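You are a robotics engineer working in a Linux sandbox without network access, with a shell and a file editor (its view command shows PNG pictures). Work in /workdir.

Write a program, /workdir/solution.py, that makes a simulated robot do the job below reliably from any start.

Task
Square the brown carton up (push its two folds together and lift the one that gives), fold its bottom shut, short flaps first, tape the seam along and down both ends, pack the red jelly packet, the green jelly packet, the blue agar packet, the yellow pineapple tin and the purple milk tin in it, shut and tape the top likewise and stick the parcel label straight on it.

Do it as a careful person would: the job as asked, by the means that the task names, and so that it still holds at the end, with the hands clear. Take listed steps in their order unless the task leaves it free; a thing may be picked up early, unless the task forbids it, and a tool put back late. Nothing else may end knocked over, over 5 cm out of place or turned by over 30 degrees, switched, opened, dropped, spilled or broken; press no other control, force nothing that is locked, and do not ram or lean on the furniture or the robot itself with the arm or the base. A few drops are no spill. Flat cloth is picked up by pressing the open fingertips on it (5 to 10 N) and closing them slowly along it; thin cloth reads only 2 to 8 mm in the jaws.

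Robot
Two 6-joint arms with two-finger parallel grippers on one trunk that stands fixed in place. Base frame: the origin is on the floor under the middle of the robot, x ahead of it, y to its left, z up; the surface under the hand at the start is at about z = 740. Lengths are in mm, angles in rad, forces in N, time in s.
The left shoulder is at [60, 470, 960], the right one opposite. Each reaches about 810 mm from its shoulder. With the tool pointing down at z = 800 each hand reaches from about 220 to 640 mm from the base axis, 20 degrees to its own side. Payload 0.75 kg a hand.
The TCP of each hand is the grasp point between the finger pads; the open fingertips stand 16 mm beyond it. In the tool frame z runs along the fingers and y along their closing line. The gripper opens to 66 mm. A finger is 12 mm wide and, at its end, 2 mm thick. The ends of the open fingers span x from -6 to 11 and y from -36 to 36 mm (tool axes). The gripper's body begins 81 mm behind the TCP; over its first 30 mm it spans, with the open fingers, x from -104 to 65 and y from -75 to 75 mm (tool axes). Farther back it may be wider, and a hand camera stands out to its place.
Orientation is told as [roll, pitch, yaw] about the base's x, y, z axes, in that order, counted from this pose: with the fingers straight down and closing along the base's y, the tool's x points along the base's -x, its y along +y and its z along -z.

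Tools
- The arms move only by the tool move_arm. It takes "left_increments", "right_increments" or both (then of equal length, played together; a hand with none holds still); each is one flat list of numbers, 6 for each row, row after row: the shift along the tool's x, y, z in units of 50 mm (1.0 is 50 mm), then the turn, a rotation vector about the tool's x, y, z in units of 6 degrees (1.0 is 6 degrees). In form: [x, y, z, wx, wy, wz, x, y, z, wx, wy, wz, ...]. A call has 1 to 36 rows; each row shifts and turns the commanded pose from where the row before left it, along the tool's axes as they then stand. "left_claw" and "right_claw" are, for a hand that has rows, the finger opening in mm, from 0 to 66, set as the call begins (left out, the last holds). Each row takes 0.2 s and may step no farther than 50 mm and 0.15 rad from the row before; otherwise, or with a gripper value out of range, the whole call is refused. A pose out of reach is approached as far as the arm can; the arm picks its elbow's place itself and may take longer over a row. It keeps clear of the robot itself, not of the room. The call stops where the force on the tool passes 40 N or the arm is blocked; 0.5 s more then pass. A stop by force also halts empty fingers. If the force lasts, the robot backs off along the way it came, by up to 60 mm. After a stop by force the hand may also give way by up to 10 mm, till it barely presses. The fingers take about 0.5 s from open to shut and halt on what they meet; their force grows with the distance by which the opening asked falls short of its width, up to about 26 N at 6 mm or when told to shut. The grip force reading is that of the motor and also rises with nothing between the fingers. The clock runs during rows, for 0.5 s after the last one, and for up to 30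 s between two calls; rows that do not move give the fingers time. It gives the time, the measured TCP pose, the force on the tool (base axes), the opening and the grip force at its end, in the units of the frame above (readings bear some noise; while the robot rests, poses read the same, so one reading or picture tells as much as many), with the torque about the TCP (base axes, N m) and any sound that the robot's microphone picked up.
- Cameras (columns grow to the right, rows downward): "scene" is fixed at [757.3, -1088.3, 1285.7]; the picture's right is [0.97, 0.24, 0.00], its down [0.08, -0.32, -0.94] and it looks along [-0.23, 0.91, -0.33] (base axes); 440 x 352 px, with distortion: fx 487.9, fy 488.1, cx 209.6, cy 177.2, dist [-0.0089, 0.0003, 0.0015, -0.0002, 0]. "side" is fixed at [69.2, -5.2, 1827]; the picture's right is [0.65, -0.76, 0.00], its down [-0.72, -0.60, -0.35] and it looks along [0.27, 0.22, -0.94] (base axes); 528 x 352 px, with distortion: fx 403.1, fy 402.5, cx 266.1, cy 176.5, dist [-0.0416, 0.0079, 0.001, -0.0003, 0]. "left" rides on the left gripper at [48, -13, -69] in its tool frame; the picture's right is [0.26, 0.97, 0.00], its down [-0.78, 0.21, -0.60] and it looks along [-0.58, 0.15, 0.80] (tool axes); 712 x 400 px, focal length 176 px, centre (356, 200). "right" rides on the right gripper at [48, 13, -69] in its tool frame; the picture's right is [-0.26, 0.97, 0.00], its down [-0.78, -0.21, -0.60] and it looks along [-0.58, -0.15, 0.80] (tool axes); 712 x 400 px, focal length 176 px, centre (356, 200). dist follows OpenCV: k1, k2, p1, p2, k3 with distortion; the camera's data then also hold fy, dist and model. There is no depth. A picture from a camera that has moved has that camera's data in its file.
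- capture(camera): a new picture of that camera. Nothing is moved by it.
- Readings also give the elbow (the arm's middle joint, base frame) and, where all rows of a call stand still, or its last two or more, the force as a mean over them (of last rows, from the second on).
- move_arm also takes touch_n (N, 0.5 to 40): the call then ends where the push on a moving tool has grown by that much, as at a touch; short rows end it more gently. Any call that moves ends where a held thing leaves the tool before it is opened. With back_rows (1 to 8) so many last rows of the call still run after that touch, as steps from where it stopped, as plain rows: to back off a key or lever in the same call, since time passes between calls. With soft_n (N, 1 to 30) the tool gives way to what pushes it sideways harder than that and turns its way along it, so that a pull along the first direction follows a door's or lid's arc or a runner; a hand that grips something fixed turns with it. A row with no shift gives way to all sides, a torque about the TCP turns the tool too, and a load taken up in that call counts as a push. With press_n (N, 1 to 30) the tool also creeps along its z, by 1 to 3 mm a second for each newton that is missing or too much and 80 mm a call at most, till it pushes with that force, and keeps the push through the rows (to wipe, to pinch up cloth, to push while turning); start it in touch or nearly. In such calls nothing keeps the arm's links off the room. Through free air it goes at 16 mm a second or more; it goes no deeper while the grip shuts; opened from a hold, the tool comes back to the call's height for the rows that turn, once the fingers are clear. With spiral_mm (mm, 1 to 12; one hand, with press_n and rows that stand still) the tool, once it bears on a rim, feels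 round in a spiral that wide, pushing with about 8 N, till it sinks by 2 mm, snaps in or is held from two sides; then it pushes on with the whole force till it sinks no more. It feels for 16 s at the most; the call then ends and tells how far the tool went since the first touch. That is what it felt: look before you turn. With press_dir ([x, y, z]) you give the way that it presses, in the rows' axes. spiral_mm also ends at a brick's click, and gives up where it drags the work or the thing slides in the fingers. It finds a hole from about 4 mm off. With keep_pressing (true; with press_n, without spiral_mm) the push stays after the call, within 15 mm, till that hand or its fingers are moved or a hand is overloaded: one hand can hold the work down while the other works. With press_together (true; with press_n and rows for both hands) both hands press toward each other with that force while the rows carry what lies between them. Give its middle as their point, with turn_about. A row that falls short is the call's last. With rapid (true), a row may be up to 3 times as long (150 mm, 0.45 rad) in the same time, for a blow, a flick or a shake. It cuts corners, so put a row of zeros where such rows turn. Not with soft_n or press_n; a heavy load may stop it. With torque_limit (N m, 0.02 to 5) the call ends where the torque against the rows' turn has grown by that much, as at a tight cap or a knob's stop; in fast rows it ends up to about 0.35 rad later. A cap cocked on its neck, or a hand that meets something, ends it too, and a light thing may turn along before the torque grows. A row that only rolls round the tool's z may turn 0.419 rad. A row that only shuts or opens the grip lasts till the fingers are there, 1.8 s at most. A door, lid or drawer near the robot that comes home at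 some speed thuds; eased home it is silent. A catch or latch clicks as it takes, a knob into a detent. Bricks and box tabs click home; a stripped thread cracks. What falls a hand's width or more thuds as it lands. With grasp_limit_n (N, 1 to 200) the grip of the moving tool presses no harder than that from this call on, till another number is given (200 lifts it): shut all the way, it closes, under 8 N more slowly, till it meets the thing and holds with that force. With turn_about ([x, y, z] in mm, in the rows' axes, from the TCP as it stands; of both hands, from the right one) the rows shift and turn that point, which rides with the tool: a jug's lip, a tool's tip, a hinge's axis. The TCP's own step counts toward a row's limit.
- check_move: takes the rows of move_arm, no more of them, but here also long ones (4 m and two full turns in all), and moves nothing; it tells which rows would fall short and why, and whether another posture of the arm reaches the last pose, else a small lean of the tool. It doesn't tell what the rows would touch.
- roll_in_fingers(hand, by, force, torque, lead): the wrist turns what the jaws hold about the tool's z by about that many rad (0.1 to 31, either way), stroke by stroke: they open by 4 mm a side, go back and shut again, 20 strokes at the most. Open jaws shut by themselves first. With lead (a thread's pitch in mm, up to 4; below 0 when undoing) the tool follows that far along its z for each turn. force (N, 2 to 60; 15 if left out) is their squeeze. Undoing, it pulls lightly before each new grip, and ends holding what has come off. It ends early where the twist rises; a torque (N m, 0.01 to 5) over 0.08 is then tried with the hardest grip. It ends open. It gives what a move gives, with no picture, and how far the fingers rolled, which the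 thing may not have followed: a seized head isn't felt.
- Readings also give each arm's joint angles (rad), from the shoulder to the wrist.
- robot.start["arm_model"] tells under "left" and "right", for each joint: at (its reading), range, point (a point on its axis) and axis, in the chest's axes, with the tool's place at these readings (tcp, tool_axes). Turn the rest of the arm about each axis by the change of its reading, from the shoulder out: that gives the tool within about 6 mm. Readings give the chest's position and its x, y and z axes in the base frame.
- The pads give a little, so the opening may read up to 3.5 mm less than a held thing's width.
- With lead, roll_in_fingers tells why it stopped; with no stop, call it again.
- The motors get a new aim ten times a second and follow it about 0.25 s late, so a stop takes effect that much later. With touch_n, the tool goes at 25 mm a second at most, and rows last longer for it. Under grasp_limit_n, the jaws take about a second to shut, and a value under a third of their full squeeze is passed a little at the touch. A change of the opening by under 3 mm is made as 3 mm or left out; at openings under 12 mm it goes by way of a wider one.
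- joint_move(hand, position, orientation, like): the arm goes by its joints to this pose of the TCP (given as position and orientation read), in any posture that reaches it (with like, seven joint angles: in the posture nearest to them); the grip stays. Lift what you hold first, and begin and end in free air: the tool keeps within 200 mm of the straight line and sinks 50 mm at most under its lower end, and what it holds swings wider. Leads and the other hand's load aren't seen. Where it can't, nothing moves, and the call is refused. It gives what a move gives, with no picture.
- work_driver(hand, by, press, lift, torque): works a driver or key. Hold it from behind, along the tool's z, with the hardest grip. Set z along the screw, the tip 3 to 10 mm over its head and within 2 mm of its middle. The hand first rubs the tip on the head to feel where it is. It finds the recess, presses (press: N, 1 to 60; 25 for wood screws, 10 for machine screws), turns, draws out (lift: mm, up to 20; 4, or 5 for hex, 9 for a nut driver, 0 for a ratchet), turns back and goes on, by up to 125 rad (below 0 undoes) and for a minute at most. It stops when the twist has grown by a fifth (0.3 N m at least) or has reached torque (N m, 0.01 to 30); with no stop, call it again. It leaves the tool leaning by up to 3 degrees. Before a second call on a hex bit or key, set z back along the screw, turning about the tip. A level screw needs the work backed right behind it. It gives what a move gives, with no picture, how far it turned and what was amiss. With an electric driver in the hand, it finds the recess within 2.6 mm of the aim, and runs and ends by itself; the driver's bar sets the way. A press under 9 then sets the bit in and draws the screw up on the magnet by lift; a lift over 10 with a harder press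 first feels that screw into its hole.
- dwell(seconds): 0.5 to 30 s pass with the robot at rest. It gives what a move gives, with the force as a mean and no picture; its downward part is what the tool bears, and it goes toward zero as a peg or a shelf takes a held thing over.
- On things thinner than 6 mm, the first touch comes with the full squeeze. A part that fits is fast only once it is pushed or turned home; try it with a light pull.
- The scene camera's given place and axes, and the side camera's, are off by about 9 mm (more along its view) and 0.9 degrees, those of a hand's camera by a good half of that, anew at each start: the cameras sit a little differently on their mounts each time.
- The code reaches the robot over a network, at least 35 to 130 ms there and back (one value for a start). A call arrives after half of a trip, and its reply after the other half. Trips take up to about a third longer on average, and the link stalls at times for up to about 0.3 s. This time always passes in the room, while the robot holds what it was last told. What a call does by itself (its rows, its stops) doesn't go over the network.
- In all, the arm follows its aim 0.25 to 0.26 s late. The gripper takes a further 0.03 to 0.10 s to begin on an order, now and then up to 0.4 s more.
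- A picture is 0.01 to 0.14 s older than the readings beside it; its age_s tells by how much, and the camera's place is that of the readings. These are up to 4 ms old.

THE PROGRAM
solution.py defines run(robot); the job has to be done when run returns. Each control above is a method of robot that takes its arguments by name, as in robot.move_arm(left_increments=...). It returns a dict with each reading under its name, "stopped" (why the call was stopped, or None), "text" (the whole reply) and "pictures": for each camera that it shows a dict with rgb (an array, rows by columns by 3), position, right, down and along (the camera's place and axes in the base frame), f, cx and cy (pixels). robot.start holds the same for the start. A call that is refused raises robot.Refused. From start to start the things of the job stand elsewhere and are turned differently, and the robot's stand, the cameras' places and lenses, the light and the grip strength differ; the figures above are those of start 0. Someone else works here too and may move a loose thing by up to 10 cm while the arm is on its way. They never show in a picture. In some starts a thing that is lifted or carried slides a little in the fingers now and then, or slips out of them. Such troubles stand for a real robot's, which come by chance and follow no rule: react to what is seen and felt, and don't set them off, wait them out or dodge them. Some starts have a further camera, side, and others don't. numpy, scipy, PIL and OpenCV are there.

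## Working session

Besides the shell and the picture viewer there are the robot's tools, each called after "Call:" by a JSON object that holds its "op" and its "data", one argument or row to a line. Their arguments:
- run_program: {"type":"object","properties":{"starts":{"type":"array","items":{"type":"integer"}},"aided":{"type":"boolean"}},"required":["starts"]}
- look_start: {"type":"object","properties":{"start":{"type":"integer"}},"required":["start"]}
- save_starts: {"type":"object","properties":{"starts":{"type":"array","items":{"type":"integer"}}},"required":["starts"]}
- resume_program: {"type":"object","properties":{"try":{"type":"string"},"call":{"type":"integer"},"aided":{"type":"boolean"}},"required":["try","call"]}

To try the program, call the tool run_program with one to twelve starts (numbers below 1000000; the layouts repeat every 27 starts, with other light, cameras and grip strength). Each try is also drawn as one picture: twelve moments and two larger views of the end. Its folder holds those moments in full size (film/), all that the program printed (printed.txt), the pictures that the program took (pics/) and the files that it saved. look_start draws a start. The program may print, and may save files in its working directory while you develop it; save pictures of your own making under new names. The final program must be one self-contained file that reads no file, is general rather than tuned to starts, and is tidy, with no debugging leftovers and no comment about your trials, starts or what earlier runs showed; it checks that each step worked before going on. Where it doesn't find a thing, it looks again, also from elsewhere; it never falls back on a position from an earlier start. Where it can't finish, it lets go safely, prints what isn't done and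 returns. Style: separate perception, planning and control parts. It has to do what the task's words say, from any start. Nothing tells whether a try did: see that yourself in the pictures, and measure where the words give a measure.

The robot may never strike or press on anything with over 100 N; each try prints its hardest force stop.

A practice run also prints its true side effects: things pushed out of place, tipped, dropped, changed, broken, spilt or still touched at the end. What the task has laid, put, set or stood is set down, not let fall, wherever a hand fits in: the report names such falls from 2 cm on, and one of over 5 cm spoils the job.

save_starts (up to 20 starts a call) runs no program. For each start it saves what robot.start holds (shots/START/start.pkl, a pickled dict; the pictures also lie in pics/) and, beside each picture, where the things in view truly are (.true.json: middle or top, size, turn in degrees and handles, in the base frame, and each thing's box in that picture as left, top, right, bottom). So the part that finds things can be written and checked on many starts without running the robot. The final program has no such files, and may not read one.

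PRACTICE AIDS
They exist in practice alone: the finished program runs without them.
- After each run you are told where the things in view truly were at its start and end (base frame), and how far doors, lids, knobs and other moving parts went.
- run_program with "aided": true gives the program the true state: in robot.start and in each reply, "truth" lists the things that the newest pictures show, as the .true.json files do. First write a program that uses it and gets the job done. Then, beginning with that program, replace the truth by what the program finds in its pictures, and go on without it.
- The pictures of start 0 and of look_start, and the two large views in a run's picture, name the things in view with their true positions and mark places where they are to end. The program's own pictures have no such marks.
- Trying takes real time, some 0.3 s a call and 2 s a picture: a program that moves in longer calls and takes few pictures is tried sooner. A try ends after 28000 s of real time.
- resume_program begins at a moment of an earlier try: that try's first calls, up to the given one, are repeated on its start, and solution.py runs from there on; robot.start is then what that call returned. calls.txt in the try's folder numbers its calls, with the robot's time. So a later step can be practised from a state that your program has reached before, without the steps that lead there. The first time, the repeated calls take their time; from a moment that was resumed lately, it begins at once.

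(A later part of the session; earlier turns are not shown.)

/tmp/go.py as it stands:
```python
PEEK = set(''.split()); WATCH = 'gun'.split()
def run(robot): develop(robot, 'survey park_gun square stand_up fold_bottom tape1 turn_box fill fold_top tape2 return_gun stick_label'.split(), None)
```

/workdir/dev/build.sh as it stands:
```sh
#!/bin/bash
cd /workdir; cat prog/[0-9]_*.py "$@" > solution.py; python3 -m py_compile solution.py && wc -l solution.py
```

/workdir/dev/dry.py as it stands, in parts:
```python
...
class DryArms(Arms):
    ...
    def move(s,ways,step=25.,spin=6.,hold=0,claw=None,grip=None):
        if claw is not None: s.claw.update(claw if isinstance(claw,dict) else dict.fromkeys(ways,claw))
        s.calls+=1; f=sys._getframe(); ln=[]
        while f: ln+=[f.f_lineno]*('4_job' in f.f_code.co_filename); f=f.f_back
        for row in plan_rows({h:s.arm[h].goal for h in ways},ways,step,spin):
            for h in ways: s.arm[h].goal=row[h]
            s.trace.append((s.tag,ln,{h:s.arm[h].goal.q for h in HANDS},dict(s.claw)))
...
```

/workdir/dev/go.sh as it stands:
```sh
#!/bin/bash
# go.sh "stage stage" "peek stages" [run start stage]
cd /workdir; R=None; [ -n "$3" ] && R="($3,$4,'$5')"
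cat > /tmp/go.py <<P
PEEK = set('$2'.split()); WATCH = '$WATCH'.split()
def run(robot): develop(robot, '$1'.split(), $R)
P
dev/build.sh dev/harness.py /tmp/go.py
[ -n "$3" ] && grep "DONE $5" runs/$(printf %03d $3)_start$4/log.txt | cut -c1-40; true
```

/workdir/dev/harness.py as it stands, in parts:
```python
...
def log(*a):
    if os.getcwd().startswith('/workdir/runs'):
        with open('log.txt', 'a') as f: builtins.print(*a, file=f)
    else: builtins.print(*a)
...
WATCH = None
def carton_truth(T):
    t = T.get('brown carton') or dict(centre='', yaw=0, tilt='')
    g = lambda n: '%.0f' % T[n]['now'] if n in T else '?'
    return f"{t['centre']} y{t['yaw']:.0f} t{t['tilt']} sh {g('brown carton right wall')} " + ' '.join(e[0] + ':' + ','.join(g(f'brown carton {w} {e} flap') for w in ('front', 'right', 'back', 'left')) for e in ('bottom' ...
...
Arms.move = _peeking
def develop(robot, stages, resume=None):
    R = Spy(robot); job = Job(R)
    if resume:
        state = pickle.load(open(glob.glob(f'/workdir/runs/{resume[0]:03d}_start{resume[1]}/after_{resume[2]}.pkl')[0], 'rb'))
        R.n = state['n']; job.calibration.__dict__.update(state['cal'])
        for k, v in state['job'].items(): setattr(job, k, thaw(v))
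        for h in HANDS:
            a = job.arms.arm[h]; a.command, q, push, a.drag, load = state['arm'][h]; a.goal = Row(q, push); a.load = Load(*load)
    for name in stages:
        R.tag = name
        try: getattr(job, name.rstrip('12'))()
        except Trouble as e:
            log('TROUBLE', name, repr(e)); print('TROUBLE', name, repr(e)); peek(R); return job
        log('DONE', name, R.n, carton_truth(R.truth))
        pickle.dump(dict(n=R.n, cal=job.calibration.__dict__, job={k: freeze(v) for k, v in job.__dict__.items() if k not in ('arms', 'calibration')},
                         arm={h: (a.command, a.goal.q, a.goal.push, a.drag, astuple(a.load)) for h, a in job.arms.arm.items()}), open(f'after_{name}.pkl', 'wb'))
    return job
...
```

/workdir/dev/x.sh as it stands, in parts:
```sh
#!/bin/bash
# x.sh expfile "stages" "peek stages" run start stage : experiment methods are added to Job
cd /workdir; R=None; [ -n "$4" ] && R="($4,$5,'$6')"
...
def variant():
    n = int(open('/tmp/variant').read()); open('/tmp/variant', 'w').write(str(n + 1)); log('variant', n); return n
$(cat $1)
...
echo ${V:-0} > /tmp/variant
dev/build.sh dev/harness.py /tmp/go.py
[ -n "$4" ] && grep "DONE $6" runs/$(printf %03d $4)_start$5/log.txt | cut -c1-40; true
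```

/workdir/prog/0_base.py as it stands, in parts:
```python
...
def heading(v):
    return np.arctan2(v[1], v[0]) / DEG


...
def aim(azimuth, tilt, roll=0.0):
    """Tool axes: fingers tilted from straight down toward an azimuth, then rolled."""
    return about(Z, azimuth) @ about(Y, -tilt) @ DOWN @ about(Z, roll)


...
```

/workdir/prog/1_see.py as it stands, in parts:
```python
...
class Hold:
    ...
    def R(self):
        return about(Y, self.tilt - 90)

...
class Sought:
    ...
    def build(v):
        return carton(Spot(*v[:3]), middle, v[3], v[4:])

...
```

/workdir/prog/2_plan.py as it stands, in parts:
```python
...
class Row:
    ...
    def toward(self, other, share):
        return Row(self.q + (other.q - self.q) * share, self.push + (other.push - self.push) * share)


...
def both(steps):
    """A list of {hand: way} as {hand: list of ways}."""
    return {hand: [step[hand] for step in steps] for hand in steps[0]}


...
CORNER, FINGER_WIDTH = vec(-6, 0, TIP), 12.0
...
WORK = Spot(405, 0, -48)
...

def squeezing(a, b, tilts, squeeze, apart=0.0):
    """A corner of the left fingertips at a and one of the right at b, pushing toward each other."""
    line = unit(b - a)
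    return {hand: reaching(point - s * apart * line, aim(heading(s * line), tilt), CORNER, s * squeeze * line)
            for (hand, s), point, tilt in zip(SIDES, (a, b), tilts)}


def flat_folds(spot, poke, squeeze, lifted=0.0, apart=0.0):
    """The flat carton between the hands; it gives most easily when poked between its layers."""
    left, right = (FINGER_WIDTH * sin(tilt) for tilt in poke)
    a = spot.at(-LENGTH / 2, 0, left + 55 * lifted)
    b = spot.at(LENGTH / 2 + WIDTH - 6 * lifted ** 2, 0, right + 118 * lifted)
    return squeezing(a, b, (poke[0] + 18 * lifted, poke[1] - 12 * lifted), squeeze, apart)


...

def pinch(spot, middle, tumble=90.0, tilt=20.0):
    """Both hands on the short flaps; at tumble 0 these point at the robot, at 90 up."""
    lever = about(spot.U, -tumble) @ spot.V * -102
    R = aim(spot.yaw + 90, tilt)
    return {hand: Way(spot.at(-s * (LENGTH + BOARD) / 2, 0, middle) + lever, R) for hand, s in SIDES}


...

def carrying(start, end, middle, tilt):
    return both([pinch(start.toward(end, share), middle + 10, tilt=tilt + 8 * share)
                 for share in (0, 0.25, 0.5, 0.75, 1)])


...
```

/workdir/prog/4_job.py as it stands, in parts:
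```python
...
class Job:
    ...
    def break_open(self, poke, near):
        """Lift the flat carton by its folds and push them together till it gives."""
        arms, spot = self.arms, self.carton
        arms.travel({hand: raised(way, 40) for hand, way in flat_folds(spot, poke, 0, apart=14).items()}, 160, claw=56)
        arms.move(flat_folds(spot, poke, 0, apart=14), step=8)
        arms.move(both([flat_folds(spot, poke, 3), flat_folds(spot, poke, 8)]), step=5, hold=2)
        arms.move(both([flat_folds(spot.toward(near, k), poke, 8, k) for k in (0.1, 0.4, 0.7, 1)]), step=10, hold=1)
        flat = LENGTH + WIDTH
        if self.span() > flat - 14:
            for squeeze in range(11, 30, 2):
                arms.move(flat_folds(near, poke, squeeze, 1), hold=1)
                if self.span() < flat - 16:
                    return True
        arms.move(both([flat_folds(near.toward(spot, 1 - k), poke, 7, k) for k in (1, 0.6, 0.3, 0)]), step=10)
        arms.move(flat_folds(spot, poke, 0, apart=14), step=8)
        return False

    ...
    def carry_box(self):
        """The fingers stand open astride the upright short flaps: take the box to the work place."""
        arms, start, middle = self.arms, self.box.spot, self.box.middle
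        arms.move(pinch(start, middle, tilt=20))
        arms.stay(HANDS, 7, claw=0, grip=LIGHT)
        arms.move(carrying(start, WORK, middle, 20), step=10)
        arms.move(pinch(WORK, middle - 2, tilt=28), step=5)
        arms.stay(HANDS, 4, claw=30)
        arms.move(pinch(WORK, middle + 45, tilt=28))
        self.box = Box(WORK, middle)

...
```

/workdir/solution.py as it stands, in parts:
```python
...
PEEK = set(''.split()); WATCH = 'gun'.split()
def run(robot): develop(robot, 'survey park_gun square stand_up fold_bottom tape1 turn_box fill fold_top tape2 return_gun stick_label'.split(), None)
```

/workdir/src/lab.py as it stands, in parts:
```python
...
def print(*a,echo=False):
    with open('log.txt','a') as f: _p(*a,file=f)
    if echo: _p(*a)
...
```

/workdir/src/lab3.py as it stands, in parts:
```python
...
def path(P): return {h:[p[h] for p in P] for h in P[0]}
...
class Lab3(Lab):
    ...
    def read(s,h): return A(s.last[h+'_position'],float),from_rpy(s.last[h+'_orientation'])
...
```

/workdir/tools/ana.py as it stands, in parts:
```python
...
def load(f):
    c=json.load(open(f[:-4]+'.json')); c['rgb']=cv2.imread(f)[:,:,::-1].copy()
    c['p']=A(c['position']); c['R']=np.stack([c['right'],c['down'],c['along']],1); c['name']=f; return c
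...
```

```bash
cd /workdir; grep -v park_gun runs/087_start7/log.txt | cut -c1-170 | head -70; cat x/s1.py
```

```text
#3 survey l [456 348 1000] e[0 0 6] F[0 -1 3] g66/0 | r [457 -347 992] e[1 0 -3] F[8 2 1] g66/0  
#6 survey l [462 201 970] e[0 0 0] F[2 0 4] g66/0 | r [461 -201 971] e[-1 1 1] F[1 0 3] g66/0  
#9 survey l [382 128 1035] e[1 1 -1] F[7 -4 1] g66/0 | r [381 -126 1035] e[0 1 -1] F[6 5 0] g66/0  
#12 survey l [326 158 1003] e[0 0 0] F[-4 7 -3] g66/0 | r [327 -158 1003] e[0 0 0] F[-3 -6 -2] g66/0  
#15 survey l [525 295 1002] e[-1 3 -2] F[-11 0 -1] g66/0 | r [525 -295 1003] e[0 -3 -1] F[-11 0 0] g66/0  
#18 survey l [491 377 959] e[0 1 0] F[12 2 -2] g66/0 | r [491 -377 959] e[0 0 1] F[9 -2 -2] g66/0  
#21 survey l [482 380 943] e[0 1 -2] F[0 -1 2] g66/0 | r [482 -379 944] e[0 0 -2] F[0 0 1] g66/0  
#24 survey l [439 340 939] e[-1 1 -1] F[1 0 -5] g66/0 | r [440 -339 942] e[-1 0 2] F[0 0 -4] g66/0  
#27 survey l [442 377 946] e[0 2 -1] F[8 2 -3] g66/0 | r [443 -377 948] e[0 -2 1] F[4 0 -2] g66/0  
#30 survey l [443 129 990] e[-2 0 0] F[-8 6 -2] g66/0 | r [444 -130 990] e[0 -1 0] F[-6 -6 -2] g66/0  
#33 survey l [483 316 991] e[-1 0 -1] F[10 -3 1] g66/0 | r [483 -316 991] e[-1 -1 -1] F[9 4 2] g66/0  
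#36 survey l [421 377 1063] e[1 -1 -2] F[8 -2 3] g66/0 | r [420 -379 1064] e[0 -1 -2] F[6 1 3] g66/0  
DONE survey 36 [440.0, -13.0, 742.0] y-96 t0 sh 2 b:0,-0,0,0 t:?,-0,0,?
   fit gun [ 463 -381   10] m0.96 n111 s0.5
   fit gun [ 636 -628    1] m0.69 n65 s0.8
   fit gun [ 469 -630    1] m0.94 n65 s0.8
#51 square l [394 31 902] e[-2 0 -1] F[-1 2 2] g66/0 | r [396 -202 903] e[0 0 0] F[2 0 4] g66/0  
   fit card [441 -11 -96   2] m1.00 n296 s0.4
#54 square l [412 50 791] e[0 1 -3] F[0 0 2] g40/0 | r [385 -203 794] e[-2 0 -1] F[0 1 3] g39/0  
#55 square l [412 51 766] e[0 2 2] F[-4 5 15] g40/0 | r [386 -204 770] e[0 -1 5] F[-8 -8 24] g40/0  
#56 square l [400 -10 765] e[5 4 0] F[-6 10 9] g40/0 | r [396 -264 770] e[1 3 5] F[5 5 3] g41/0  
#57 square l [397 -13 805] e[2 1 1] F[1 -1 -7] g40/0 | r [392 -268 804] e[-3 -2 -1] F[0 0 -5] g41/0  
#58 square l [392 -29 903] e[0 -1 0] F[1 -1 4] g66/0 | r [391 -262 902] e[-1 -1 0] F[0 1 3] g66/0  
   fit card [434 -66 -91   2] m0.99 n303 s0.4
#61 square l [436 64 796] e[0 1 -1] F[1 -1 3] g56/0 | r [427 -352 793] e[-4 -2 -2] F[-3 0 3] g55/0  
#62 square l [435 64 757] e[-1 1 0] F[-4 3 7] g56/0 | r [431 -352 757] e[0 -2 1] F[-7 -1 10] g55/0  
#63 square l [426 36 761] e[-9 -14 4] F[-3 6 4] g56/0 | r [434 -338 757] e[2 -1 2] F[-4 -7 8] g55/0  
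#64 square l [376 37 815] e[-10 -16 7] F[7 -7 -5] g56/0 | r [376 -317 877] e[-7 12 0] F[6 1 -4] g55/0  
#65 square l [425 31 769] e[-11 -18 12] F[-8 10 9] g57/1 | r [429 -325 761] e[-3 12 6] F[-7 -2 13] g56/0  
#66 square l [436 58 764] e[0 -6 7] F[9 -9 0] g56/0 | r [428 -338 757] e[-3 13 1] F[-4 6 6] g57/0  
#67 square l [394 -25 903] e[-2 -1 0] F[0 -1 3] g66/0 | r [393 -257 902] e[-2 1 0] F[1 1 3] g66/0  
   fit card [456 -40 -90   2] m1.00 n276 s0.4
#70 square l [420 3 902] e[2 1 0] F[0 -1 3] g66/0 | r [416 -233 901] e[-2 -1 -1] F[1 0 3] g66/0  
   fit card [456 -40 -90   2] m1.00 n304 s0.4
#73 square l [421 18 793] e[0 1 -1] F[0 -1 3] g40/0 | r [419 -236 793] e[-2 0 -2] F[0 0 3] g39/0  
#74 square l [421 20 765] e[0 3 0] F[-11 14 18] g39/0 | r [419 -238 770] e[-2 -1 5] F[-8 -6 24] g38/0  
#75 square l [403 -8 766] e[8 5 1] F[-3 7 10] g40/0 | r [397 -265 770] e[2 1 6] F[8 3 4] g38/0  
#76 square l [394 -15 805] e[-1 -1 1] F[1 -3 -6] g40/0 | r [392 -267 805] e[-3 0 0] F[1 1 -5] g39/0  
#77 square l [391 -28 902] e[-1 0 -1] F[2 -2 4] g66/0 | r [390 -262 902] e[-2 0 -1] F[1 0 4] g66/0  
   fit card [438 -69 -91   2] m1.00 n307 s0.4
#80 square l [439 63 796] e[0 1 -1] F[2 -1 3] g56/0 | r [432 -353 795] e[-3 -1 -1] F[0 0 3] g55/0  
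#81 square l [439 65 757] e[0 3 0] F[-6 6 9] g56/0 | r [434 -354 757] e[0 -1 1] F[-6 -3 10] g56/2  
#82 square l [431 36 761] e[-8 -12 4] F[-6 11 7] g57/1 | r [437 -339 758] e[3 0 1] F[-1 -8 8] g56/0  
#83 square l [375 37 816] e[-11 -14 8] F[6 -7 -6] g56/0 | r [374 -318 876] e[-8 12 -1] F[4 0 -4] g55/0  
#84 square l [426 30 765] e[-13 -18 8] F[-9 8 6] g56/1 | r [426 -324 757] e[-8 15 1] F[-9 -2 9] g54/0  
#85 square l [438 56 765] e[-1 -6 8] F[8 -8 -2] g56/0 | r [428 -336 757] e[-6 17 1] F[-5 7 8] g55/1  
#86 square l [397 -27 902] e[-2 -1 0] F[1 -2 4] g66/0 | r [396 -261 901] e[-3 0 -2] F[1 0 2] g66/0  
   fit card [437 -27 -98   2] m0.99 n282 s0.4
#89 square l [389 16 902] e[0 0 0] F[0 -1 4] g66/0 | r [387 -218 900] e[-2 0 -2] F[0 -1 3] g66/0  
   fit card [438 -26 -98   2] m1.00 n301 s0.4
#92 square l [409 36 792] e[-2 1 -2] F[1 -1 3] g40/0 | r [375 -216 793] e[-1 0 -2] F[1 0 4] g39/0  
#93 square l [411 38 767] e[0 3 2] F[-10 11 17] g40/0 | r [374 -217 769] e[-2 -1 4] F[-11 -10 30] g39/0  
#94 square l [403 -7 767] e[8 6 2] F[-4 12 13] g40/0 | r [395 -260 769] e[0 7 4] F[-4 3 17] g39/0  
#95 square l [395 -14 805] e[0 0 0] F[0 0 -5] g40/0 | r [395 -266 805] e[0 0 0] F[1 1 -6] g39/0  
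#96 square l [391 -28 901] e[-1 0 -2] F[-1 2 1] g66/0 | r [390 -263 901] e[-2 -1 -2] F[1 1 3] g66/0  
   fit card [434 -63 -90   2] m1.00 n299 s0.4
#99 square l [435 67 795] e[1 2 -2] F[2 -2 3] g56/0 | r [432 -348 793] e[-2 0 -2] F[-6 0 4] g56/0  
#100 square l [435 67 757] e[0 2 0] F[0 2 6] g56/0 | r [432 -348 756] e[-2 0 1] F[-8 -1 12] g56/0  
#101 square l [432 47 758] e[-2 -4 1] F[-3 8 2] g56/1 | r [433 -331 757] e[0 3 2] F[-3 -6 8] g56/0  
#102 square l [374 39 816] e[-11 -16 8] F[7 -8 -4] g56/0 | r [377 -314 875] e[-8 12 -1] F[6 1 -5] g56/0  
#103 square l [423 34 768] e[-11 -17 11] F[-9 10 11] g56/1 | r [433 -318 764] e[-1 16 9] F[-3 0 16] g56/0  
#104 square l [436 68 757] e[2 3 0] F[10 -10 -5] g56/0 | r [435 -345 757] e[2 3 2] F[1 2 6] g56/0  
#105 square l [393 -22 902] e[-3 -1 0] F[1 -2 4] g66/0 | r [394 -254 902] e[-2 1 0] F[2 -1 3] g66/0  
   fit card [432 -73 -91   2] m1.00 n301 s0.4
TROUBLE square Trouble('the carton does not square up')
      T [431.0, -75.0, 742.0] y-91 t0 sh 2 b:0,0,0,0 t:?,?,0,?
def xs(self):
    arms=self.arms; spot=self.carton
    t0,t1=[(17,46),(30,46),(17,35)][variant()]
    for hand in HANDS: arms.carry(hand, Load(contact=FINGER_EDGE))
    def at(phi,tl,tr,f,apart=0,h=0,v=0,down=0,hl=0):
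        a=spot.at(-105-apart,v,12*sin(t0)+h+hl); d=spot.U*cos(phi)+Z*sin(phi); b=a+d*(360+2*apart)+Z*(12*sin(t1)-12*sin(t0))
        return {'left':reaching(a,aim(spot.yaw,tl),FINGER_EDGE,f*d-down*Z),'right':reaching(b,aim(spot.yaw+180,tr),FINGER_EDGE,-f*d-down*Z)}
    arms.travel(at(0,t0,t1,0,14,40),160,claw=56)
    arms.move(at(0,t0,t1,0,14,down=2),step=8); arms.move(at(0,t0,t1,3,down=2),step=5); arms.move(at(0,t0,t1,7,down=1),hold=1)
    arms.move(both([at(18*k,t0+20*k,t1-15*k,7,hl=5,v=-65*k) for k in (.1,.3,.6,1)]),step=8)
    for f in range(8,39,2):
        arms.move(at(18,t0+20,t1-15,f,hl=5,v=-65),hold=1)
        d=np.linalg.norm(arms.pose('left').p-arms.pose('right').p); log('f',f,'d',round(d))
        if f>8 and d<d0-8 or d<350: break
        d0=d
    peek(arms.robot)
Job.xs=xs
```

```bash
cd /workdir; for r in 083 084 085 086; do for d in runs/${r}_*; do echo "== $d"; cut -c1-150 $d/log.txt | grep -v "^f " | head -12; grep "^f " $d/log.txt | tr '\n' ' '; tail -1 $d/log.txt | cut -c1-100; done; done 2>&1 | head -90; ls runs/086*/
```

```text
== runs/083_start42
variant 1
#85 xs l [453 172 796] e[-1 2 -1] F[1 0 4] g56/0 | r [453 -235 795] e[0 -2 -1] F[2 2 4] g56/0  
#86 xs l [453 172 755] e[0 2 -2] F[-2 2 4] g56/0 | r [453 -235 756] e[0 -1 1] F[-2 0 11] g55/0  
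#87 xs l [450 150 756] e[-4 -6 -1] F[-7 6 3] g56/0 | r [457 -226 757] e[4 -6 1] F[-6 -6 2] g56/0  
#88 xs l [450 148 757] e[-4 -8 0] F[-6 10 3] g56/0 | r [456 -220 757] e[3 0 1] F[-7 -10 5] g56/0  
#89 xs l [385 150 758] e[-3 -4 1] F[4 0 -7] g56/0 | r [387 -206 860] e[-1 2 1] F[7 -1 -4] g56/0  
#90 xs l [385 150 758] e[-3 -4 1] F[4 1 -8] g56/1 | r [386 -206 861] e[-2 3 2] F[7 -6 -1] g56/0  
#91 xs l [385 149 759] e[-4 -5 2] F[2 7 -8] g56/0 | r [386 -206 861] e[-2 3 2] F[7 -6 -1] g56/0  
#92 xs l [385 148 759] e[-3 -6 2] F[3 8 -8] g56/0 | r [387 -206 861] e[-1 2 1] F[6 -8 -1] g56/1  
#93 xs l [384 148 759] e[-4 -6 2] F[-1 14 -9] g56/0 | r [386 -206 861] e[-2 3 2] F[ 4 -10 -1] g56/0  
#94 xs l [384 148 759] e[-4 -5 2] F[-2 15 -9] g56/0 | r [386 -207 862] e[-1 2 2] F[ 0 -13 1] g56/1  
#95 xs l [385 147 761] e[-3 -6 3] F[ 3 13 -10] g56/0 | r [387 -208 861] e[0 1 2] F[ 7 -15 2] g56/1  
f 10 d 370 f 12 d 369 f 14 d 369 f 16 d 368 f 18 d 370 f 20 d 369 f 22 d 369 f 24 d 369 f 26 d 370 f 28 d 369 f 30 d 369 f 32 d 369       T  y0 t sh ? b:?,?,?,? t:?,?,?,?
== runs/084_start42
variant 2
#85 xs l [454 175 794] e[0 2 -1] F[1 1 4] g56/0 | r [454 -237 794] e[1 -3 -1] F[1 1 4] g56/0  
#86 xs l [454 175 757] e[1 2 3] F[-6 5 11] g56/1 | r [452 -237 757] e[-1 -3 1] F[-8 -3 13] g55/0  
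#87 xs l [459 164 757] e[6 5 2] F[-7 11 9] g56/0 | r [457 -228 757] e[4 -8 1] F[-5 -5 2] g56/0  
#88 xs l [455 158 757] e[2 -2 2] F[-6 11 6] g56/0 | r [451 -213 757] e[-1 6 1] F[-3 -7 4] g56/0  
#89 xs l [455 155 787] e[2 -4 2] F[3 3 -7] g56/0 | r [452 -213 823] e[-1 5 -1] F[0 -5 -6] g56/0  
#90 xs l [385 160 780] e[-3 -5 1] F[0 3 2] g56/0 | r [386 -215 853] e[-2 4 0] F[5 -1 -4] g56/0  
#91 xs l [385 159 779] e[-4 -6 1] F[0 7 1] g56/0 | r [385 -214 854] e[-2 4 1] F[2 -4 -3] g56/0  
#92 xs l [385 158 779] e[-3 -6 1] F[-1 8 2] g56/0 | r [385 -215 853] e[-3 4 0] F[4 -6 -4] g56/0  
#93 xs l [385 158 779] e[-4 -6 1] F[-3 10 1] g56/0 | r [384 -214 854] e[-3 4 1] F[0 -7 -1] g56/0  
#94 xs l [384 158 779] e[-4 -7 1] F[-3 13 1] g56/1 | r [384 -214 854] e[-3 4 1] F[ 3 -11 0] g56/1  
#95 xs l [384 158 779] e[-4 -7 1] F[-1 13 -1] g56/0 | r [384 -214 854] e[-3 4 1] F[ 2 -12 0] g56/0  
f 10 d 380 f 12 d 380 f 14 d 380 f 16 d 380 f 18 d 380 f 20 d 380 f 22 d 380 f 24 d 380 f 26 d 380 f 28 d 380 f 30 d 380 f 32 d 380 f 34 d 380 f 36 d 376 f 38 d 370 DONE xs 106  y0 t sh ? b:?,?,?,? t:?,?,?,?
== runs/085_start42
variant 0
#85 xs l [454 175 794] e[0 2 -1] F[1 1 4] g56/0 | r [454 -237 794] e[1 -3 -1] F[1 1 4] g56/0  
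#86 xs l [454 175 757] e[1 2 3] F[-6 5 11] g56/1 | r [452 -237 757] e[-1 -3 1] F[-8 -3 13] g55/0  
#87 xs l [457 162 757] e[4 3 2] F[-7 9 8] g56/0 | r [459 -229 757] e[6 -9 1] F[-6 -6 2] g56/0  
#88 xs l [452 152 757] e[-1 -7 2] F[-5 8 5] g56/0 | r [455 -220 757] e[3 0 1] F[-3 -8 6] g56/0  
#89 xs l [388 151 758] e[-1 -5 1] F[6 -2 -8] g56/0 | r [387 -197 868] e[-1 2 0] F[0 -4 -5] g56/0  
#90 xs l [387 152 758] e[-2 -4 1] F[2 4 -8] g56/0 | r [386 -195 869] e[-1 4 0] F[0 -7 -2] g56/0  
#91 xs l [387 152 759] e[-1 -4 2] F[4 4 -9] g56/0 | r [387 -195 870] e[-1 4 1] F[1 -9 -2] g56/0  
#92 xs l [387 152 759] e[-1 -4 2] F[4 8 -8] g56/0 | r [387 -195 870] e[-1 4 1] F[1 -9 0] g56/0  
#93 xs l [388 152 759] e[-1 -4 2] F[ 4 10 -10] g56/0 | r [387 -195 870] e[-1 4 2] F[ 1 -14 -1] g56/0  
#94 xs l [388 152 759] e[-1 -4 2] F[ 3 11 -10] g56/0 | r [387 -194 871] e[0 5 3] F[ 2 -12 2] g56/0  
#95 xs l [388 152 760] e[0 -4 3] F[ 3 14 -10] g56/0 | r [388 -195 871] e[0 4 3] F[ 2 -16 2] g56/0  
f 10 d 364 f 12 d 364 f 14 d 364 f 16 d 364 f 18 d 364 f 20 d 364 f 22 d 364 f 24 d 364 f 26 d 364 f 28 d 364 f 30 d 364 f 32 d 364       T  y0 t sh ? b:?,?,?,? t:?,?,?,?
== runs/086_start42
variant 0
#85 xs l [453 175 796] e[0 1 -1] F[1 0 4] g56/0 | r [454 -242 795] e[1 -1 0] F[2 1 4] g56/0  
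#86 xs l [451 176 757] e[-2 2 0] F[-5 4 11] g55/0 | r [452 -243 757] e[-1 -2 2] F[-12 -5 18] g56/2  
#87 xs l [458 168 756] e[5 9 -1] F[-9 12 12] g56/0 | r [460 -241 757] e[ 7 -15 2] F[-10 -17 18] g56/1  
#88 xs l [448 150 757] e[-5 -9 0] F[-5 7 3] g56/0 | r [457 -229 757] e[4 -2 2] F[-4 -10 10] g56/0  
#89 xs l [385 157 759] e[-3 -6 2] F[6 0 -9] g56/0 | r [386 -204 875] e[-2 3 0] F[6 -1 -4] g56/0  
#90 xs l [386 157 760] e[-3 -6 2] F[5 1 -8] g56/0 | r [386 -204 875] e[-2 2 0] F[5 -2 -2] g56/0  
#91 xs l [385 157 761] e[-3 -6 3] F[5 4 -8] g56/0 | r [384 -203 875] e[-4 3 0] F[6 -4 -2] g56/0  
#92 xs l [385 157 760] e[-3 -6 3] F[2 6 -9] g56/0 | r [384 -203 876] e[-4 4 1] F[2 -6 -2] g56/0  
#93 xs l [385 157 761] e[-4 -6 3] F[0 8 -9] g56/0 | r [384 -203 876] e[-4 4 1] F[1 -8 -2] g56/0  
#94 xs l [384 157 761] e[-4 -7 3] F[1 9 -9] g56/0 | r [382 -202 876] e[-6 5 1] F[3 -8 0] g56/0  
#95 xs l [375 141 765] e[-14 -23 8] F[0 2 -8] g56/0 | r [371 -188 877] e[-17 19 2] F[0 -2 -1] g56/0  
f 8 d 379 f 10 d 378 f 12 d 378 f 14 d 378 f 16 d 377 f 18 d 347 DONE xs 96  y0 t sh ? b:?,?,?,? t:?,?,?,?
after_xs.pkl
calls.txt
film
film.png
log.txt
pics
printed.txt
solution.py
views.pkl
```

```bash
cd /workdir; python3 - <<'P'
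import re
s=open('prog/2_plan.py').read()
s=s.replace('''def squeezing(a, b, tilts, squeeze, apart=0.0):''','''def squeezing(a, b, tilts, squeeze, apart=0.0, down=0.0):''')
s=s.replace('''aim(heading(s * line), tilt), CORNER, s * squeeze * line)''','''aim(heading(s * line), tilt), CORNER, s * squeeze * line - down * Z)''')
s=s.replace('''def flat_folds(spot, poke, squeeze, lifted=0.0, apart=0.0):''','''def flat_folds(spot, poke, squeeze, lifted=0.0, apart=0.0, down=0.0):''')
s=s.replace('''(poke[0] + 18 * lifted, poke[1] - 12 * lifted), squeeze, apart)''','''(poke[0] + 18 * lifted, poke[1] - 12 * lifted), squeeze, apart, down)''')
open('prog/2_plan.py','w').write(s)
s=open('prog/4_job.py').read()
s=s.replace('''        arms.move(flat_folds(spot, poke, 0, apart=14), step=8)
        arms.move(both([flat_folds(spot, poke, 3), flat_folds(spot, poke, 8)]), step=5, hold=2)
''','''        arms.move(flat_folds(spot, poke, 0, apart=14, down=2), step=8)
        arms.move(flat_folds(spot, poke, 3, down=2.5), step=5, hold=1)
        arms.move(flat_folds(spot, poke, 8, down=2), hold=2)
''')
open('prog/4_job.py','w').write(s)
P
WATCH="" dev/go.sh "square stand_up fold_bottom" "" 87 7 park_gun; grep -h "DONE park" runs/087*/log.txt | cut -c1-20
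```

```text
1970 solution.py
DONE park_gun 50 [440.0, -13.0, 742.0] y
DONE park_gun 50 [44
DONE park_gun 50 [46
DONE park_gun 50 [44
```

```bash
cd /workdir; sed -n '49,52p' runs/087_start7/calls.txt | cut -c1-200; sed -n '50p' runs/087_start42/calls.txt | cut -c1-200; sed -n '50p' runs/087_start56/calls.txt | cut -c1-200; head -3 runs/086_start42/calls.txt | cut -c1-200
```

```text
49 84.2 s capture
50 88.2 s move_arm
51 91.8 s move_arm
52 91.9 s capture
50 87.6 s move_arm
50 85.7 s move_arm
1 1.2 s joint_move
2 3.1 s joint_move
3 4.1 s move_arm
```

```bash
cd /workdir; python3 - <<'P'
s=open('dev/harness.py').read()
old=s[s.index("    if resume:\n"):s.index("        R.n = state['n']")]
new='''    if robot.start['time'] > 0:
        best = None
        for f in sorted(glob.glob('/workdir/runs/*/after_*.pkl'))[-400:]:
            st = pickle.load(open(f, 'rb'))
            if 'print' in st: d = np.abs(st['print'] - fingerprint(robot.start)).sum()
            else:
                try: d = 0.3 + abs(float(open(os.path.dirname(f) + '/calls.txt').readlines()[st['n'] - 1].split()[1]) - robot.start['time'])
                except Exception: continue
            if best is None or d < best[0]: best = (d, f, st)
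        d, f, state = best; done = f.split('after_')[1][:-4]; log('RESUMED', f[14:], round(d, 2))
        if d > 2: print('NO MATCH', d); return
        if done in stages: stages = stages[stages.index(done) + 1:]
'''
s=s.replace(old,new)
s=s.replace("pickle.dump(dict(n=R.n, cal=","pickle.dump(dict(n=R.n, print=fingerprint(R.last), cal=")
s=s.replace("def develop(","def fingerprint(r): return np.r_[r['time'], r['left_position'], r['right_position']]\ndef develop(")
s=s.replace("log('DONE', name, R.n, carton_truth(R.truth))","log('DONE', name, R.n, carton_truth(R.truth)); print(name, R.n, end='; ')")
open('dev/harness.py','w').write(s)
P
cat > dev/go.sh <<'P'
#!/bin/bash
# go.sh "last stage or list" "peek stages" [experiment file]: resumes by itself from the matching saved state
cd /workdir
cat > /tmp/go.py <<Q
PEEK = set('$2'.split()); WATCH = '$WATCH'.split()
ALL = 'survey park_gun square stand_up fold_bottom tape1 turn_box fill fold_top tape2 return_gun stick_label'.split()
STAGES = '$1'.split()
if len(STAGES) == 1 and STAGES[0] in ALL: STAGES = ALL[:ALL.index(STAGES[0]) + 1]
def variant():
    n = int(open('/tmp/variant').read()); open('/tmp/variant', 'w').write(str(n + 1)); log('variant', n); return n
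$([ -n "$3" ] && cat $3)
def run(robot): develop(robot, STAGES)
Q
echo ${V:-0} > /tmp/variant
dev/build.sh dev/harness.py /tmp/go.py
P
cat > dev/lg.sh <<'P'
#!/bin/bash
# lg.sh run [start] [stage pattern]
for d in /workdir/runs/$(printf %03d $1)_start${2:-*}; do echo "== ${d##*/}"; awk -v p="${3:-.}" '/^#/{on=($2~p)} on||/^TROUBLE/' $d/log.txt | sed -E 's/^(#[0-9]+) [a-z_0-9]+ /\1 /; s/ +$//' | cut -c1-${W:-175}; done
P
chmod +x dev/*.sh; dev/go.sh fold_bottom
```

```text
1987 solution.py
```

Call:
{"op": "resume_program", "data": {
  "try": "087_start7",
  "call": 50,
  "aided": true
}}

```text
start 7: the program ran to its end; ended at 242 s after 71 calls; force stops 0; side effects: none; picture: runs/088_start7/film.png
truly, at the start (base frame, mm): brown carton middle [440.0, -13.0, 742.0], turned -96.0 degrees; red jelly packet middle [299.0, 198.0, 755.0], turned -99.0 degrees; brown carton inside top [401.0, -9.0, 818.0], turned -96.0 degrees; green jelly packet middle [414.0, 221.0, 755.0], turned -92.0 degrees; blue agar packet middle [407.0, 323.0, 752.0], turned -88.0 degrees; yellow pineapple tin middle [320.0, 332.0, 758.0], turned -97.0 degrees; purple milk tin middle [369.0, -496.0, 757.0], turned -90.0 degrees; parcel label middle [583.0, 287.0, 815.0], turned -105.0 degrees; brown carton back bottom flap middle [341.0, -153.0, 751.0], turned to 0.0 degrees (shut 90.0, open 0.0); brown carton front bottom flap middle [357.0, -4.0, 742.0], turned to 0.0 degrees (shut 90.0, open 0.0); brown carton left bottom flap middle [364.0, 26.0, 748.0], turned to 0.0 degrees (shut 90.0, open 0.0); brown carton back wall middle [425.0, -162.0, 751.0], turned to 178.0 degrees (shut 90.0, open 0.0); brown carton right bottom flap middle [342.0, -183.0,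 744.0], turned to -0.0 degrees (shut 90.0, open 0.0); brown carton left wall middle [444.0, 17.0, 748.0], turned to 2.0 degrees (shut 90.0, open 0.0); brown carton right wall middle [421.0, -192.0, 744.0], turned to 2.0 degrees (shut 90.0, open 0.0); brown carton back top flap middle [508.0, -171.0, 751.0], turned to 0.0 degrees (shut 90.0, open 0.0)
truly, at the end (base frame, mm): brown carton middle [361.0, -35.0, 861.0], turned -47.0 degrees; red jelly packet middle [299.0, 198.0, 755.0], turned -99.0 degrees; brown carton inside top [417.0, 18.0, 901.0], turned -47.0 degrees; green jelly packet middle [414.0, 221.0, 755.0], turned -92.0 degrees; blue agar packet middle [407.0, 323.0, 752.0], turned -88.0 degrees; yellow pineapple tin middle [320.0, 332.0, 758.0], turned -97.0 degrees; purple milk tin middle [369.0, -496.0, 757.0], turned -90.0 degrees; parcel label middle [583.0, 287.0, 815.0], turned -105.0 degrees; brown carton left bottom flap middle [346.0, 93.0, 941.0], turned to -0.0 degrees (shut 90.0, open 0.0); brown carton front bottom flap middle [361.0, -35.0, 945.0], turned to 0.4 degrees (shut 90.0, open 0.0); brown carton back bottom flap middle [478.0, 65.0, 945.0], turned to 0.4 degrees (shut 90.0, open 0.0); brown carton right bottom flap middle [493.0, -63.0, 941.0], turned to 0.2 degrees (shut 90.0, open 0.0); brown carton left wall middle [346.0, 93.0, 861.0], turned to 87.2 degrees (shut 90.0, open 0.0); brown carton back wall middle [478.0, 65.0, 861.0], turned to 92.8 degrees (shut 90.0, open 0.0); brown carton right wall middle [493.0, -63.0, 861.0], turned to 87.2 degrees (shut 90.0, open 0.0); brown carton left top flap middle [346.0, 93.0, 782.0], turned to 0.0 degrees (shut 90.0, open 0.0)
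truly, parts that move: brown carton back bottom flap turns from 90 (shut) to 0 (open) degrees: 0 at the start, 0 to 0.4 on the way, 0.4 at the end; brown carton front bottom flap turns from 90 (shut) to 0 (open) degrees: 0 at the start, 0 to 0.4 on the way, 0.4 at the end; brown carton left bottom flap turns from 90 (shut) to 0 (open) degrees: 0 at the start, -0.7 to 1.2 on the way, -0 at the end; brown carton back wall turns from 90 (shut) to 0 (open) degrees: 178 at the start, 45 to 178 on the way, 92.8 at the end; brown carton right bottom flap turns from 90 (shut) to 0 (open) degrees: -0 at the start, -0.8 to 0.4 on the way, 0.2 at the end; brown carton left wall turns from 90 (shut) to 0 (open) degrees: 2 at the start, 2 to 135 on the way, 87.2 at the end; brown carton right wall turns from 90 (shut) to 0 (open) degrees: 2 at the start, 2 to 135 on the way, 87.2 at the end; brown carton back top flap turns from 90 (shut) to 0 (open) degrees: 0 at the start, 0 to 0 on the way, 0 at the end
square 74; stand_up 87; TROUBLE fold_bottom Trouble('the box cannot be brought to the work place')
```

```bash
cd /workdir; dev/lg.sh 88
```

```text
== 088_start7
#51 l [393 30 902] e[-3 -1 -1] F[0 0 4] g66/0 | r [396 -202 904] e[0 0 1] F[1 0 3] g66/0
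   fit card [441 -11 -96   2] m0.99 n297 s0.4
#54 l [412 49 792] e[0 1 -3] F[2 -2 4] g40/0 | r [384 -204 794] e[-2 -1 -1] F[0 0 2] g39/0
#55 l [413 51 766] e[1 2 1] F[-4 6 14] g40/0 | r [386 -205 770] e[-1 -1 5] F[-8 -8 26] g40/0
#56 l [400 -10 765] e[5 4 0] F[-6 10 8] g40/0 | r [395 -264 770] e[0 2 5] F[6 4 2] g41/0
#57 l [395 -14 805] e[0 0 1] F[2 -1 -5] g40/0 | r [393 -268 804] e[-2 -1 0] F[0 1 -5] g41/0
#58 l [391 -29 902] e[-1 -1 -1] F[1 -2 3] g66/0 | r [392 -262 902] e[0 0 0] F[0 0 4] g66/0
   fit card [434 -66 -90   2] m1.00 n306 s0.4
#61 l [436 64 796] e[2 1 -1] F[2 -1 3] g56/0 | r [429 -352 794] e[-4 -1 -1] F[-2 -1 3] g55/0
#62 l [436 66 757] e[1 3 0] F[-1 1 10] g56/0 | r [431 -352 757] e[-1 -1 1] F[-9 -2 14] g55/0
#63 l [440 55 757] e[5 6 0] F[-6 11 9] g56/0 | r [436 -350 757] e[ 4 -14 2] F[-3 -12 16] g56/1
#64 l [427 41 757] e[-7 -8 0] F[-7 12 4] g56/1 | r [434 -338 757] e[1 -1 2] F[-3 -8 10] g55/0
#65 l [382 47 810] e[-4 -6 2] F[8 -3 -6] g56/0 | r [379 -326 875] e[-5 3 -2] F[6 -3 -3] g55/0
#66 l [382 47 810] e[-4 -6 2] F[3 5 -8] g56/0 | r [379 -325 876] e[-5 4 0] F[5 -7 -2] g55/0
#67 l [382 47 810] e[-4 -6 2] F[6 2 -8] g56/0 | r [378 -324 876] e[-6 5 0] F[3 -9 -2] g55/0
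#68 l [371 36 814] e[-15 -17 6] F[1 2 -5] g56/0 | r [373 -312 877] e[-10 17 1] F[5 -2 -2] g55/0
#70 l [464 38 763] e[-1 -1 -1] F[-1 2 2] g56/0 | r [463 -204 907] e[-2 4 -1] F[-7 -2 0] g55/0
#71 l [464 50 756] e[-1 -10 5] F[6 -8 5] g56/0 | r [463 -229 921] e[-2 1 0] F[8 4 -2] g55/0
#72 l [427 32 1020] e[0 0 1] F[4 -3 -3] g66/0 | r [426 -202 1017] e[-1 -1 -2] F[6 3 0] g66/0
   fit card [447 -85 -92  82] m0.92 n276 s0.4
DONE square 74 [446.0, -86.0, 742.0] y-93 t0 sh 82 b:0,-0,0,0 t:?,-0,0,0
#75 l [292 18 971] e[0 0 -1] F[1 -1 4] g40/0 | r [282 -196 971] e[-1 -1 0] F[0 0 3] g40/0
#76 l [327 18 826] e[1 2 -3] F[-1 7 3] g40/0 | r [317 -197 829] e[-1 0 0] F[-2 -4 4] g40/0
#77 l [350 17 817] e[1 1 -2] F[-3 7 4] g40/0 | r [340 -197 818] e[-1 1 -1] F[-2 -2 3] g40/0
#78 l [350 16 816] e[1 0 -3] F[-1 8 4] g3/10 | r [341 -196 817] e[0 1 -1] F[-2 -2 4] g3/12
#79 l [391 106 967] e[-2 0 -4] F[-12 10 -4] g3/10 | r [390 -107 969] e[-3 0 -2] F[-10 -9 -4] g3/12
#80 l [393 107 962] e[0 0 1] F[11 -10 9] g3/10 | r [391 -105 963] e[-2 2 2] F[9 9 8] g3/12
#81 l [392 108 962] e[-1 1 1] F[-9 7 -4] g20/0 | r [390 -106 964] e[-3 1 3] F[-5 -4 -2] g20/0
#82 l [393 107 960] e[0 1 -3] F[7 -8 -1] g20/0 | r [391 -106 963] e[-2 1 0] F[7 9 0] g20/0
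#83 l [393 107 961] e[0 1 -2] F[2 -4 0] g3/12 | r [391 -106 963] e[-2 1 0] F[6 9 -1] g3/12
#84 l [334 81 970] e[0 1 -3] F[-4 11 -2] g3/12 | r [475 -79 973] e[-1 0 0] F[-6 -5 0] g3/12
#85 l [335 80 962] e[2 1 1] F[1 -2 9] g3/12 | r [476 -78 965] e[0 2 4] F[1 1 6] g3/12
#86 l [336 81 963] e[3 2 2] F[0 0 0] g30/0 | r [477 -77 965] e[1 2 4] F[4 3 1] g30/0
#87 l [334 82 1006] e[1 2 -2] F[2 -2 -5] g30/0 | r [475 -80 1009] e[-2 0 1] F[2 2 -5] g30/0
DONE stand_up 87 [446.0, -86.0, 742.0] y-93 t0 sh 82 b:0,-0,0,0 t:?,-0,0,0
#88 l [368 117 1100] e[1 0 -3] F[8 -7 3] g66/0 | r [365 -117 1101] e[-2 0 -1] F[6 7 2] g66/0
   fit card [419  13 -48  88   0   1   1   0] m0.94 n302 s0.5
#91 l [347 93 1013] e[0 1 0] F[-1 2 2] g46/0 | r [490 -66 1017] e[-1 0 4] F[10 10 3] g44/0
#92 l [347 93 960] e[0 1 -3] F[1 -2 3] g46/0 | r [490 -66 965] e[-1 1 2] F[4 3 0] g44/0
#93 l [348 93 959] e[0 1 -4] F[0 -2 4] g3/12 | r [489 -65 964] e[-1 1 1] F[9 8 2] g3/12
#94 l [333 79 969] e[-1 0 -4] F[-5 11 -2] g3/12 | r [474 -78 973] e[-2 1 0] F[9 9 0] g3/12
#95 l [334 80 963] e[1 1 2] F[1 -1 7] g3/12 | r [477 -77 967] e[0 2 6] F[0 1 6] g3/12
#96 l [334 80 962] e[1 1 1] F[2 -4 1] g30/0 | r [476 -77 967] e[0 2 6] F[-4 -4 -2] g30/0
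#97 l [333 80 1005] e[-1 1 -3] F[0 -1 -4] g30/0 | r [475 -79 1009] e[-2 1 1] F[1 1 -4] g30/0
#98 l [367 117 1100] e[0 0 -3] F[8 -7 4] g66/0 | r [364 -116 1101] e[-3 1 -2] F[7 6 3] g66/0
   fit card [419  14 -47  86   0   1   1   0] m0.91 n298 s0.6
#101 l [346 92 1012] e[0 1 -1] F[2 -3 4] g44/0 | r [490 -65 1019] e[-1 -1 6] F[0 -2 2] g46/0
#102 l [346 92 961] e[0 0 -2] F[1 -2 4] g44/0 | r [491 -64 966] e[0 0 3] F[7 7 2] g46/0
#103 l [346 92 958] e[0 0 -5] F[0 -1 5] g3/12 | r [491 -65 964] e[-1 0 1] F[6 6 2] g3/12
#104 l [333 80 969] e[0 1 -4] F[-4 10 -3] g3/12 | r [475 -79 972] e[-2 1 -1] F[8 8 0] g3/12
#105 l [333 80 961] e[0 1 0] F[1 -1 7] g3/11 | r [476 -78 967] e[0 2 6] F[0 -1 6] g3/12
#106 l [335 81 962] e[1 2 1] F[1 -5 1] g30/0 | r [476 -77 967] e[0 2 6] F[-4 -3 -2] g30/0
#107 l [333 81 1005] e[-1 1 -3] F[1 -1 -4] g30/0 | r [475 -79 1009] e[-2 1 1] F[2 1 -4] g30/0
#108 l [367 116 1098] e[0 -1 -5] F[7 -6 4] g66/0 | r [366 -116 1101] e[-1 0 -2] F[6 6 2] g66/0
   fit card [420  15 -48  87   0   1   1   0] m0.93 n302 s0.5
#111 l [348 94 1011] e[0 0 -2] F[1 -2 4] g43/0 | r [491 -65 1017] e[-1 -1 4] F[4 4 3] g46/0
#112 l [348 95 961] e[0 1 -2] F[1 0 4] g43/0 | r [491 -64 965] e[-1 0 2] F[8 7 2] g46/0
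#113 l [347 93 959] e[-1 0 -4] F[2 -4 5] g3/13 | r [490 -65 963] e[-2 0 0] F[-1 -1 -1] g3/11
#114 l [332 80 970] e[-1 0 -3] F[-2 6 0] g3/13 | r [474 -78 973] e[-2 1 0] F[8 9 0] g3/11
#115 l [334 80 962] e[0 1 1] F[1 -1 6] g3/13 | r [476 -78 966] e[-1 2 5] F[-2 -2 5] g3/11
#116 l [334 81 962] e[0 2 1] F[2 -5 1] g30/0 | r [475 -78 966] e[-1 2 5] F[-3 -4 -2] g30/0
#117 l [333 81 1005] e[-1 2 -3] F[1 -2 -4] g30/0 | r [475 -78 1008] e[-1 1 0] F[1 2 -4] g30/0
#118 l [367 116 1099] e[0 -1 -3] F[7 -7 4] g66/0 | r [365 -115 1101] e[-2 2 -1] F[6 6 2] g66/0
   fit card [421  16 -47  87   0   1   1   0] m0.94 n305 s0.5
TROUBLE fold_bottom Trouble('the box cannot be brought to the work place')
      T [361.0, -35.0, 861.0] y-47 t90 sh 87 b:0,0,0,-0 t:?,?,?,0
```

```bash
cd /workdir; cat dev/dry.py; cat dev/dryjob.py
```

```text
"""Plays the job on a perfect robot with nominal perception, for reach and clearance."""
exec(open('/workdir/dev/lib.py').read())
def layout(s):
    T={}
    for f in glob.glob(f'/workdir/shots/{s}/pics/*.true.json'):
        d=json.load(open(f)); d=d if isinstance(d,list) else d.get('things',d)
        for t in d: T[t['name']]=t
    S=lambda t,dy=0:Spot(*t['centre'][:2],t['yaw']+dy)
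    tin=S(T['purple milk tin']); y0=min(range(-365,-160,50),key=lambda y:abs(y-130-tin.y))
    return dict(goods={g:replace(S(T[g.name]),yaw=0) if g.lid else S(T[g.name]) for g in GOODS},label=S(T['parcel label'],90),
        gun=Spot(510 if tin.x>415 else 460,y0,10).shifted(v=-17),carton=S(T['brown carton']) if 'brown carton' in T else Spot(460,y0+335,-90))
class DryArms(Arms):
    def __init__(s,cal):
        s.arm={h:Arm(h,cal) for h in HANDS}; s.trace=[]; s.tag=''; s.sounds=[]; s.claw=dict.fromkeys(HANDS,66); s.calls=0
        for h in HANDS: s.arm[h].goal=Row(REST*(MIRROR if h=='left' else 1),ZERO)
    def pose(s,h): return forward(h,s.arm[h].goal.q)
    def gap(s,h): return s.claw[h]
    def view(s,h): s.calls+=1
    def wait(s,t): pass
    def move(s,ways,step=25.,spin=6.,hold=0,claw=None,grip=None):
        if claw is not None: s.claw.update(claw if isinstance(claw,dict) else dict.fromkeys(ways,claw))
        s.calls+=1; f=sys._getframe(); ln=[]
        while f: ln+=[f.f_lineno]*('4_job' in f.f_code.co_filename); f=f.f_back
        for row in plan_rows({h:s.arm[h].goal for h in ways},ways,step,spin):
            for h in ways: s.arm[h].goal=row[h]
            s.trace.append((s.tag,ln,{h:s.arm[h].goal.q for h in HANDS},dict(s.claw)))
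exec(open('/workdir/dev/dryjob.py').read())
def hull(g):
    f=[(x,y*(g/2+t),z) for x in(-6,6) for y in(-1,1) for z,t in((16,2),(0,8),(-20,20),(-40,28))]
    return np.array(f+[(x,y,z) for x in(-30,0,30) for y in(-75,0,75) for z in(-81,-110)]+[(-104,y,z) for y in(-30,30) for z in(-85,-130)]+[(65,y,z) for y in(-30,30) for z in(-62,-110)]+[(x,y,z) for x in(-35,35) for y in(-35,35) for z in(-160,-220)],float)
def clear(job,L):
    out={}
    for tag,n,q,claw in job.arms.trace:
        P={h:forward(h,q[h]) for h in HANDS}; H={h:hull(claw[h])@P[h].R.T+P[h].p for h in HANDS}
        def note(k,v):
            if v<out.get((tag,k),(1e9,))[0]: out[tag,k]=(v,n)
        note('hands',np.linalg.norm(H['left'][:,None]-H['right'],axis=2).min()-10)
        for h in HANDS:
            note(h[0]+' reach',590-np.linalg.norm(P[h].pivots[3]-SHOULDER[h]))
            def boxd(S,half,top): d=np.abs((H[h]-S.at())@about(Z,S.yaw)-[0,0,top/2])-[*half,top/2]; return (np.linalg.norm(np.maximum(d,0),axis=1)+np.minimum(d.max(1),0)).min()
            if 'label' not in tag: note(h[0]+' feeder',boxd(L['label'].shifted(u=12),(72,60),76))
            if tag in BEFORE:
                for g,S in L['goods'].items(): note(h[0]+' '+g.kind,boxd(S,(g.length/2,g.width/2),g.height))
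            note(h[0]+' leaflet',(668+(H[h][:,2]-740)*.36-H[h][:,0])[H[h][:,2]<1015].min(initial=999))
            note(h[0]+' platform',boxd(Spot(100,0,0),(100,600),120))
    return out
if __name__=='__main__':
    worst={}
    for s in range(27):
        L=layout(s); job=DryJob(L)
        for name in sys.argv[1].split():
            job.arms.tag=name
            try: getattr(job,name.rstrip('12'))()
            except Trouble as e:
                import traceback; fr=[f for f in traceback.extract_tb(e.__traceback__) if '4_job' in f.filename]
                print(s,name,e,[f.lineno for f in fr]); break
        for k,(v,n) in clear(job,L).items():
            if v<worst.get(k,(1e9,))[0]: worst[k]=(v,s,n)
    for k,v in worst.items():
        if v[0]<15: print(k,'%.0f layout %d line %s'%v)
    print('calls',job.arms.calls,'rows',len(job.arms.trace))
BEFORE='park_gun bring_carton square stand_up fold_bottom tape_bottom turn_box splay'.split()
def find_box(views,guess,middle,flaps=(0,0,0,0),*a,**k): return Fit(np.r_[astuple(guess),90,flaps],ZERO,1,99)
def find_lying(views,near,shear): return Fit(np.r_[astuple(near),shear],ZERO,1,99)
def find_gun(views,near,flipped): return near,flipped
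Sought.find=lambda s,views,near:near
def best_fit(views,build,guesses,*a,**k): return Fit(np.array(list(guesses)[0],float),ZERO,1,99)
class DryJob(Job):
    def __init__(s,L):
        globals()['Arms']=lambda r,c:DryArms(c); Job.__init__(s,None); s.__dict__.update(L); s.goods=dict(s.goods)
    def holds_gun(s): return True
    def span(s): return 360 if np.linalg.norm(s.arms.arm['left'].goal.push)<16 else 300
    def look(s,ways,height=0):
        try: return Job.look(s,ways,height)
        except Unreachable as e: print('   look:',s.arms.tag,e); raise
def find_good(views,good,near): return near
BEFORE.append('tape1')
DryArms.gap=lambda s,h: s.fake
DryArms.fake=8
_pack=Job.pack
def pack(s,g): s.arms.fake=g.width; _pack(s,g)
Job.pack=pack
```

```bash
cd /workdir; python3 - <<'P'
s=open('prog/2_plan.py').read()
s=s.replace("def pinch(spot, middle, tumble=90.0, tilt=20.0):","def pinch(spot, middle, tumble=90.0, tilt=24.0):")
s=s.replace('''def carrying(start, end, middle, tilt):
    return both([pinch(start.toward(end, share), middle + 10, tilt=tilt + 8 * share)
                 for share in (0, 0.25, 0.5, 0.75, 1)])''','''def carrying(start, end, middle):
    return both([pinch(start.toward(end, share), middle + 10) for share in (0, 0.25, 0.5, 0.75, 1)])''')
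open('prog/2_plan.py','w').write(s)
s=open('prog/4_job.py').read()
s=s.replace("pinch(start, middle, tilt=20)","pinch(start, middle)").replace("carrying(start, WORK, middle, 20)","carrying(start, WORK, middle)").replace("pinch(WORK, middle - 2, tilt=28)","pinch(WORK, middle - 2)").replace("pinch(WORK, middle + 45, tilt=28)","pinch(WORK, middle + 45)")
open('prog/4_job.py','w').write(s)
P
python3 dev/dry.py "square stand_up fold_bottom" 2>&1 | tail -20; dev/go.sh tape1
```

```text
('square', 'l reach') 15 layout 4 line [204, 76, 212]
('square', 'l feeder') -3 layout 25 line [205, 76, 212]
('square', 'l green') 4 layout 7 line [205, 76, 212]
('square', 'r purple') 7 layout 14 line [175, 198, 76, 212]
('square', 'r platform') 4 layout 15 line [160, 192, 76, 212]
('stand_up', 'l reach') 4 layout 0 line [224]
('stand_up', 'l platform') -2 layout 7 line [221]
('stand_up', 'r reach') 4 layout 0 line [224]
('stand_up', 'r platform') -2 layout 1 line [221]
calls 55 rows 374
1986 solution.py
```

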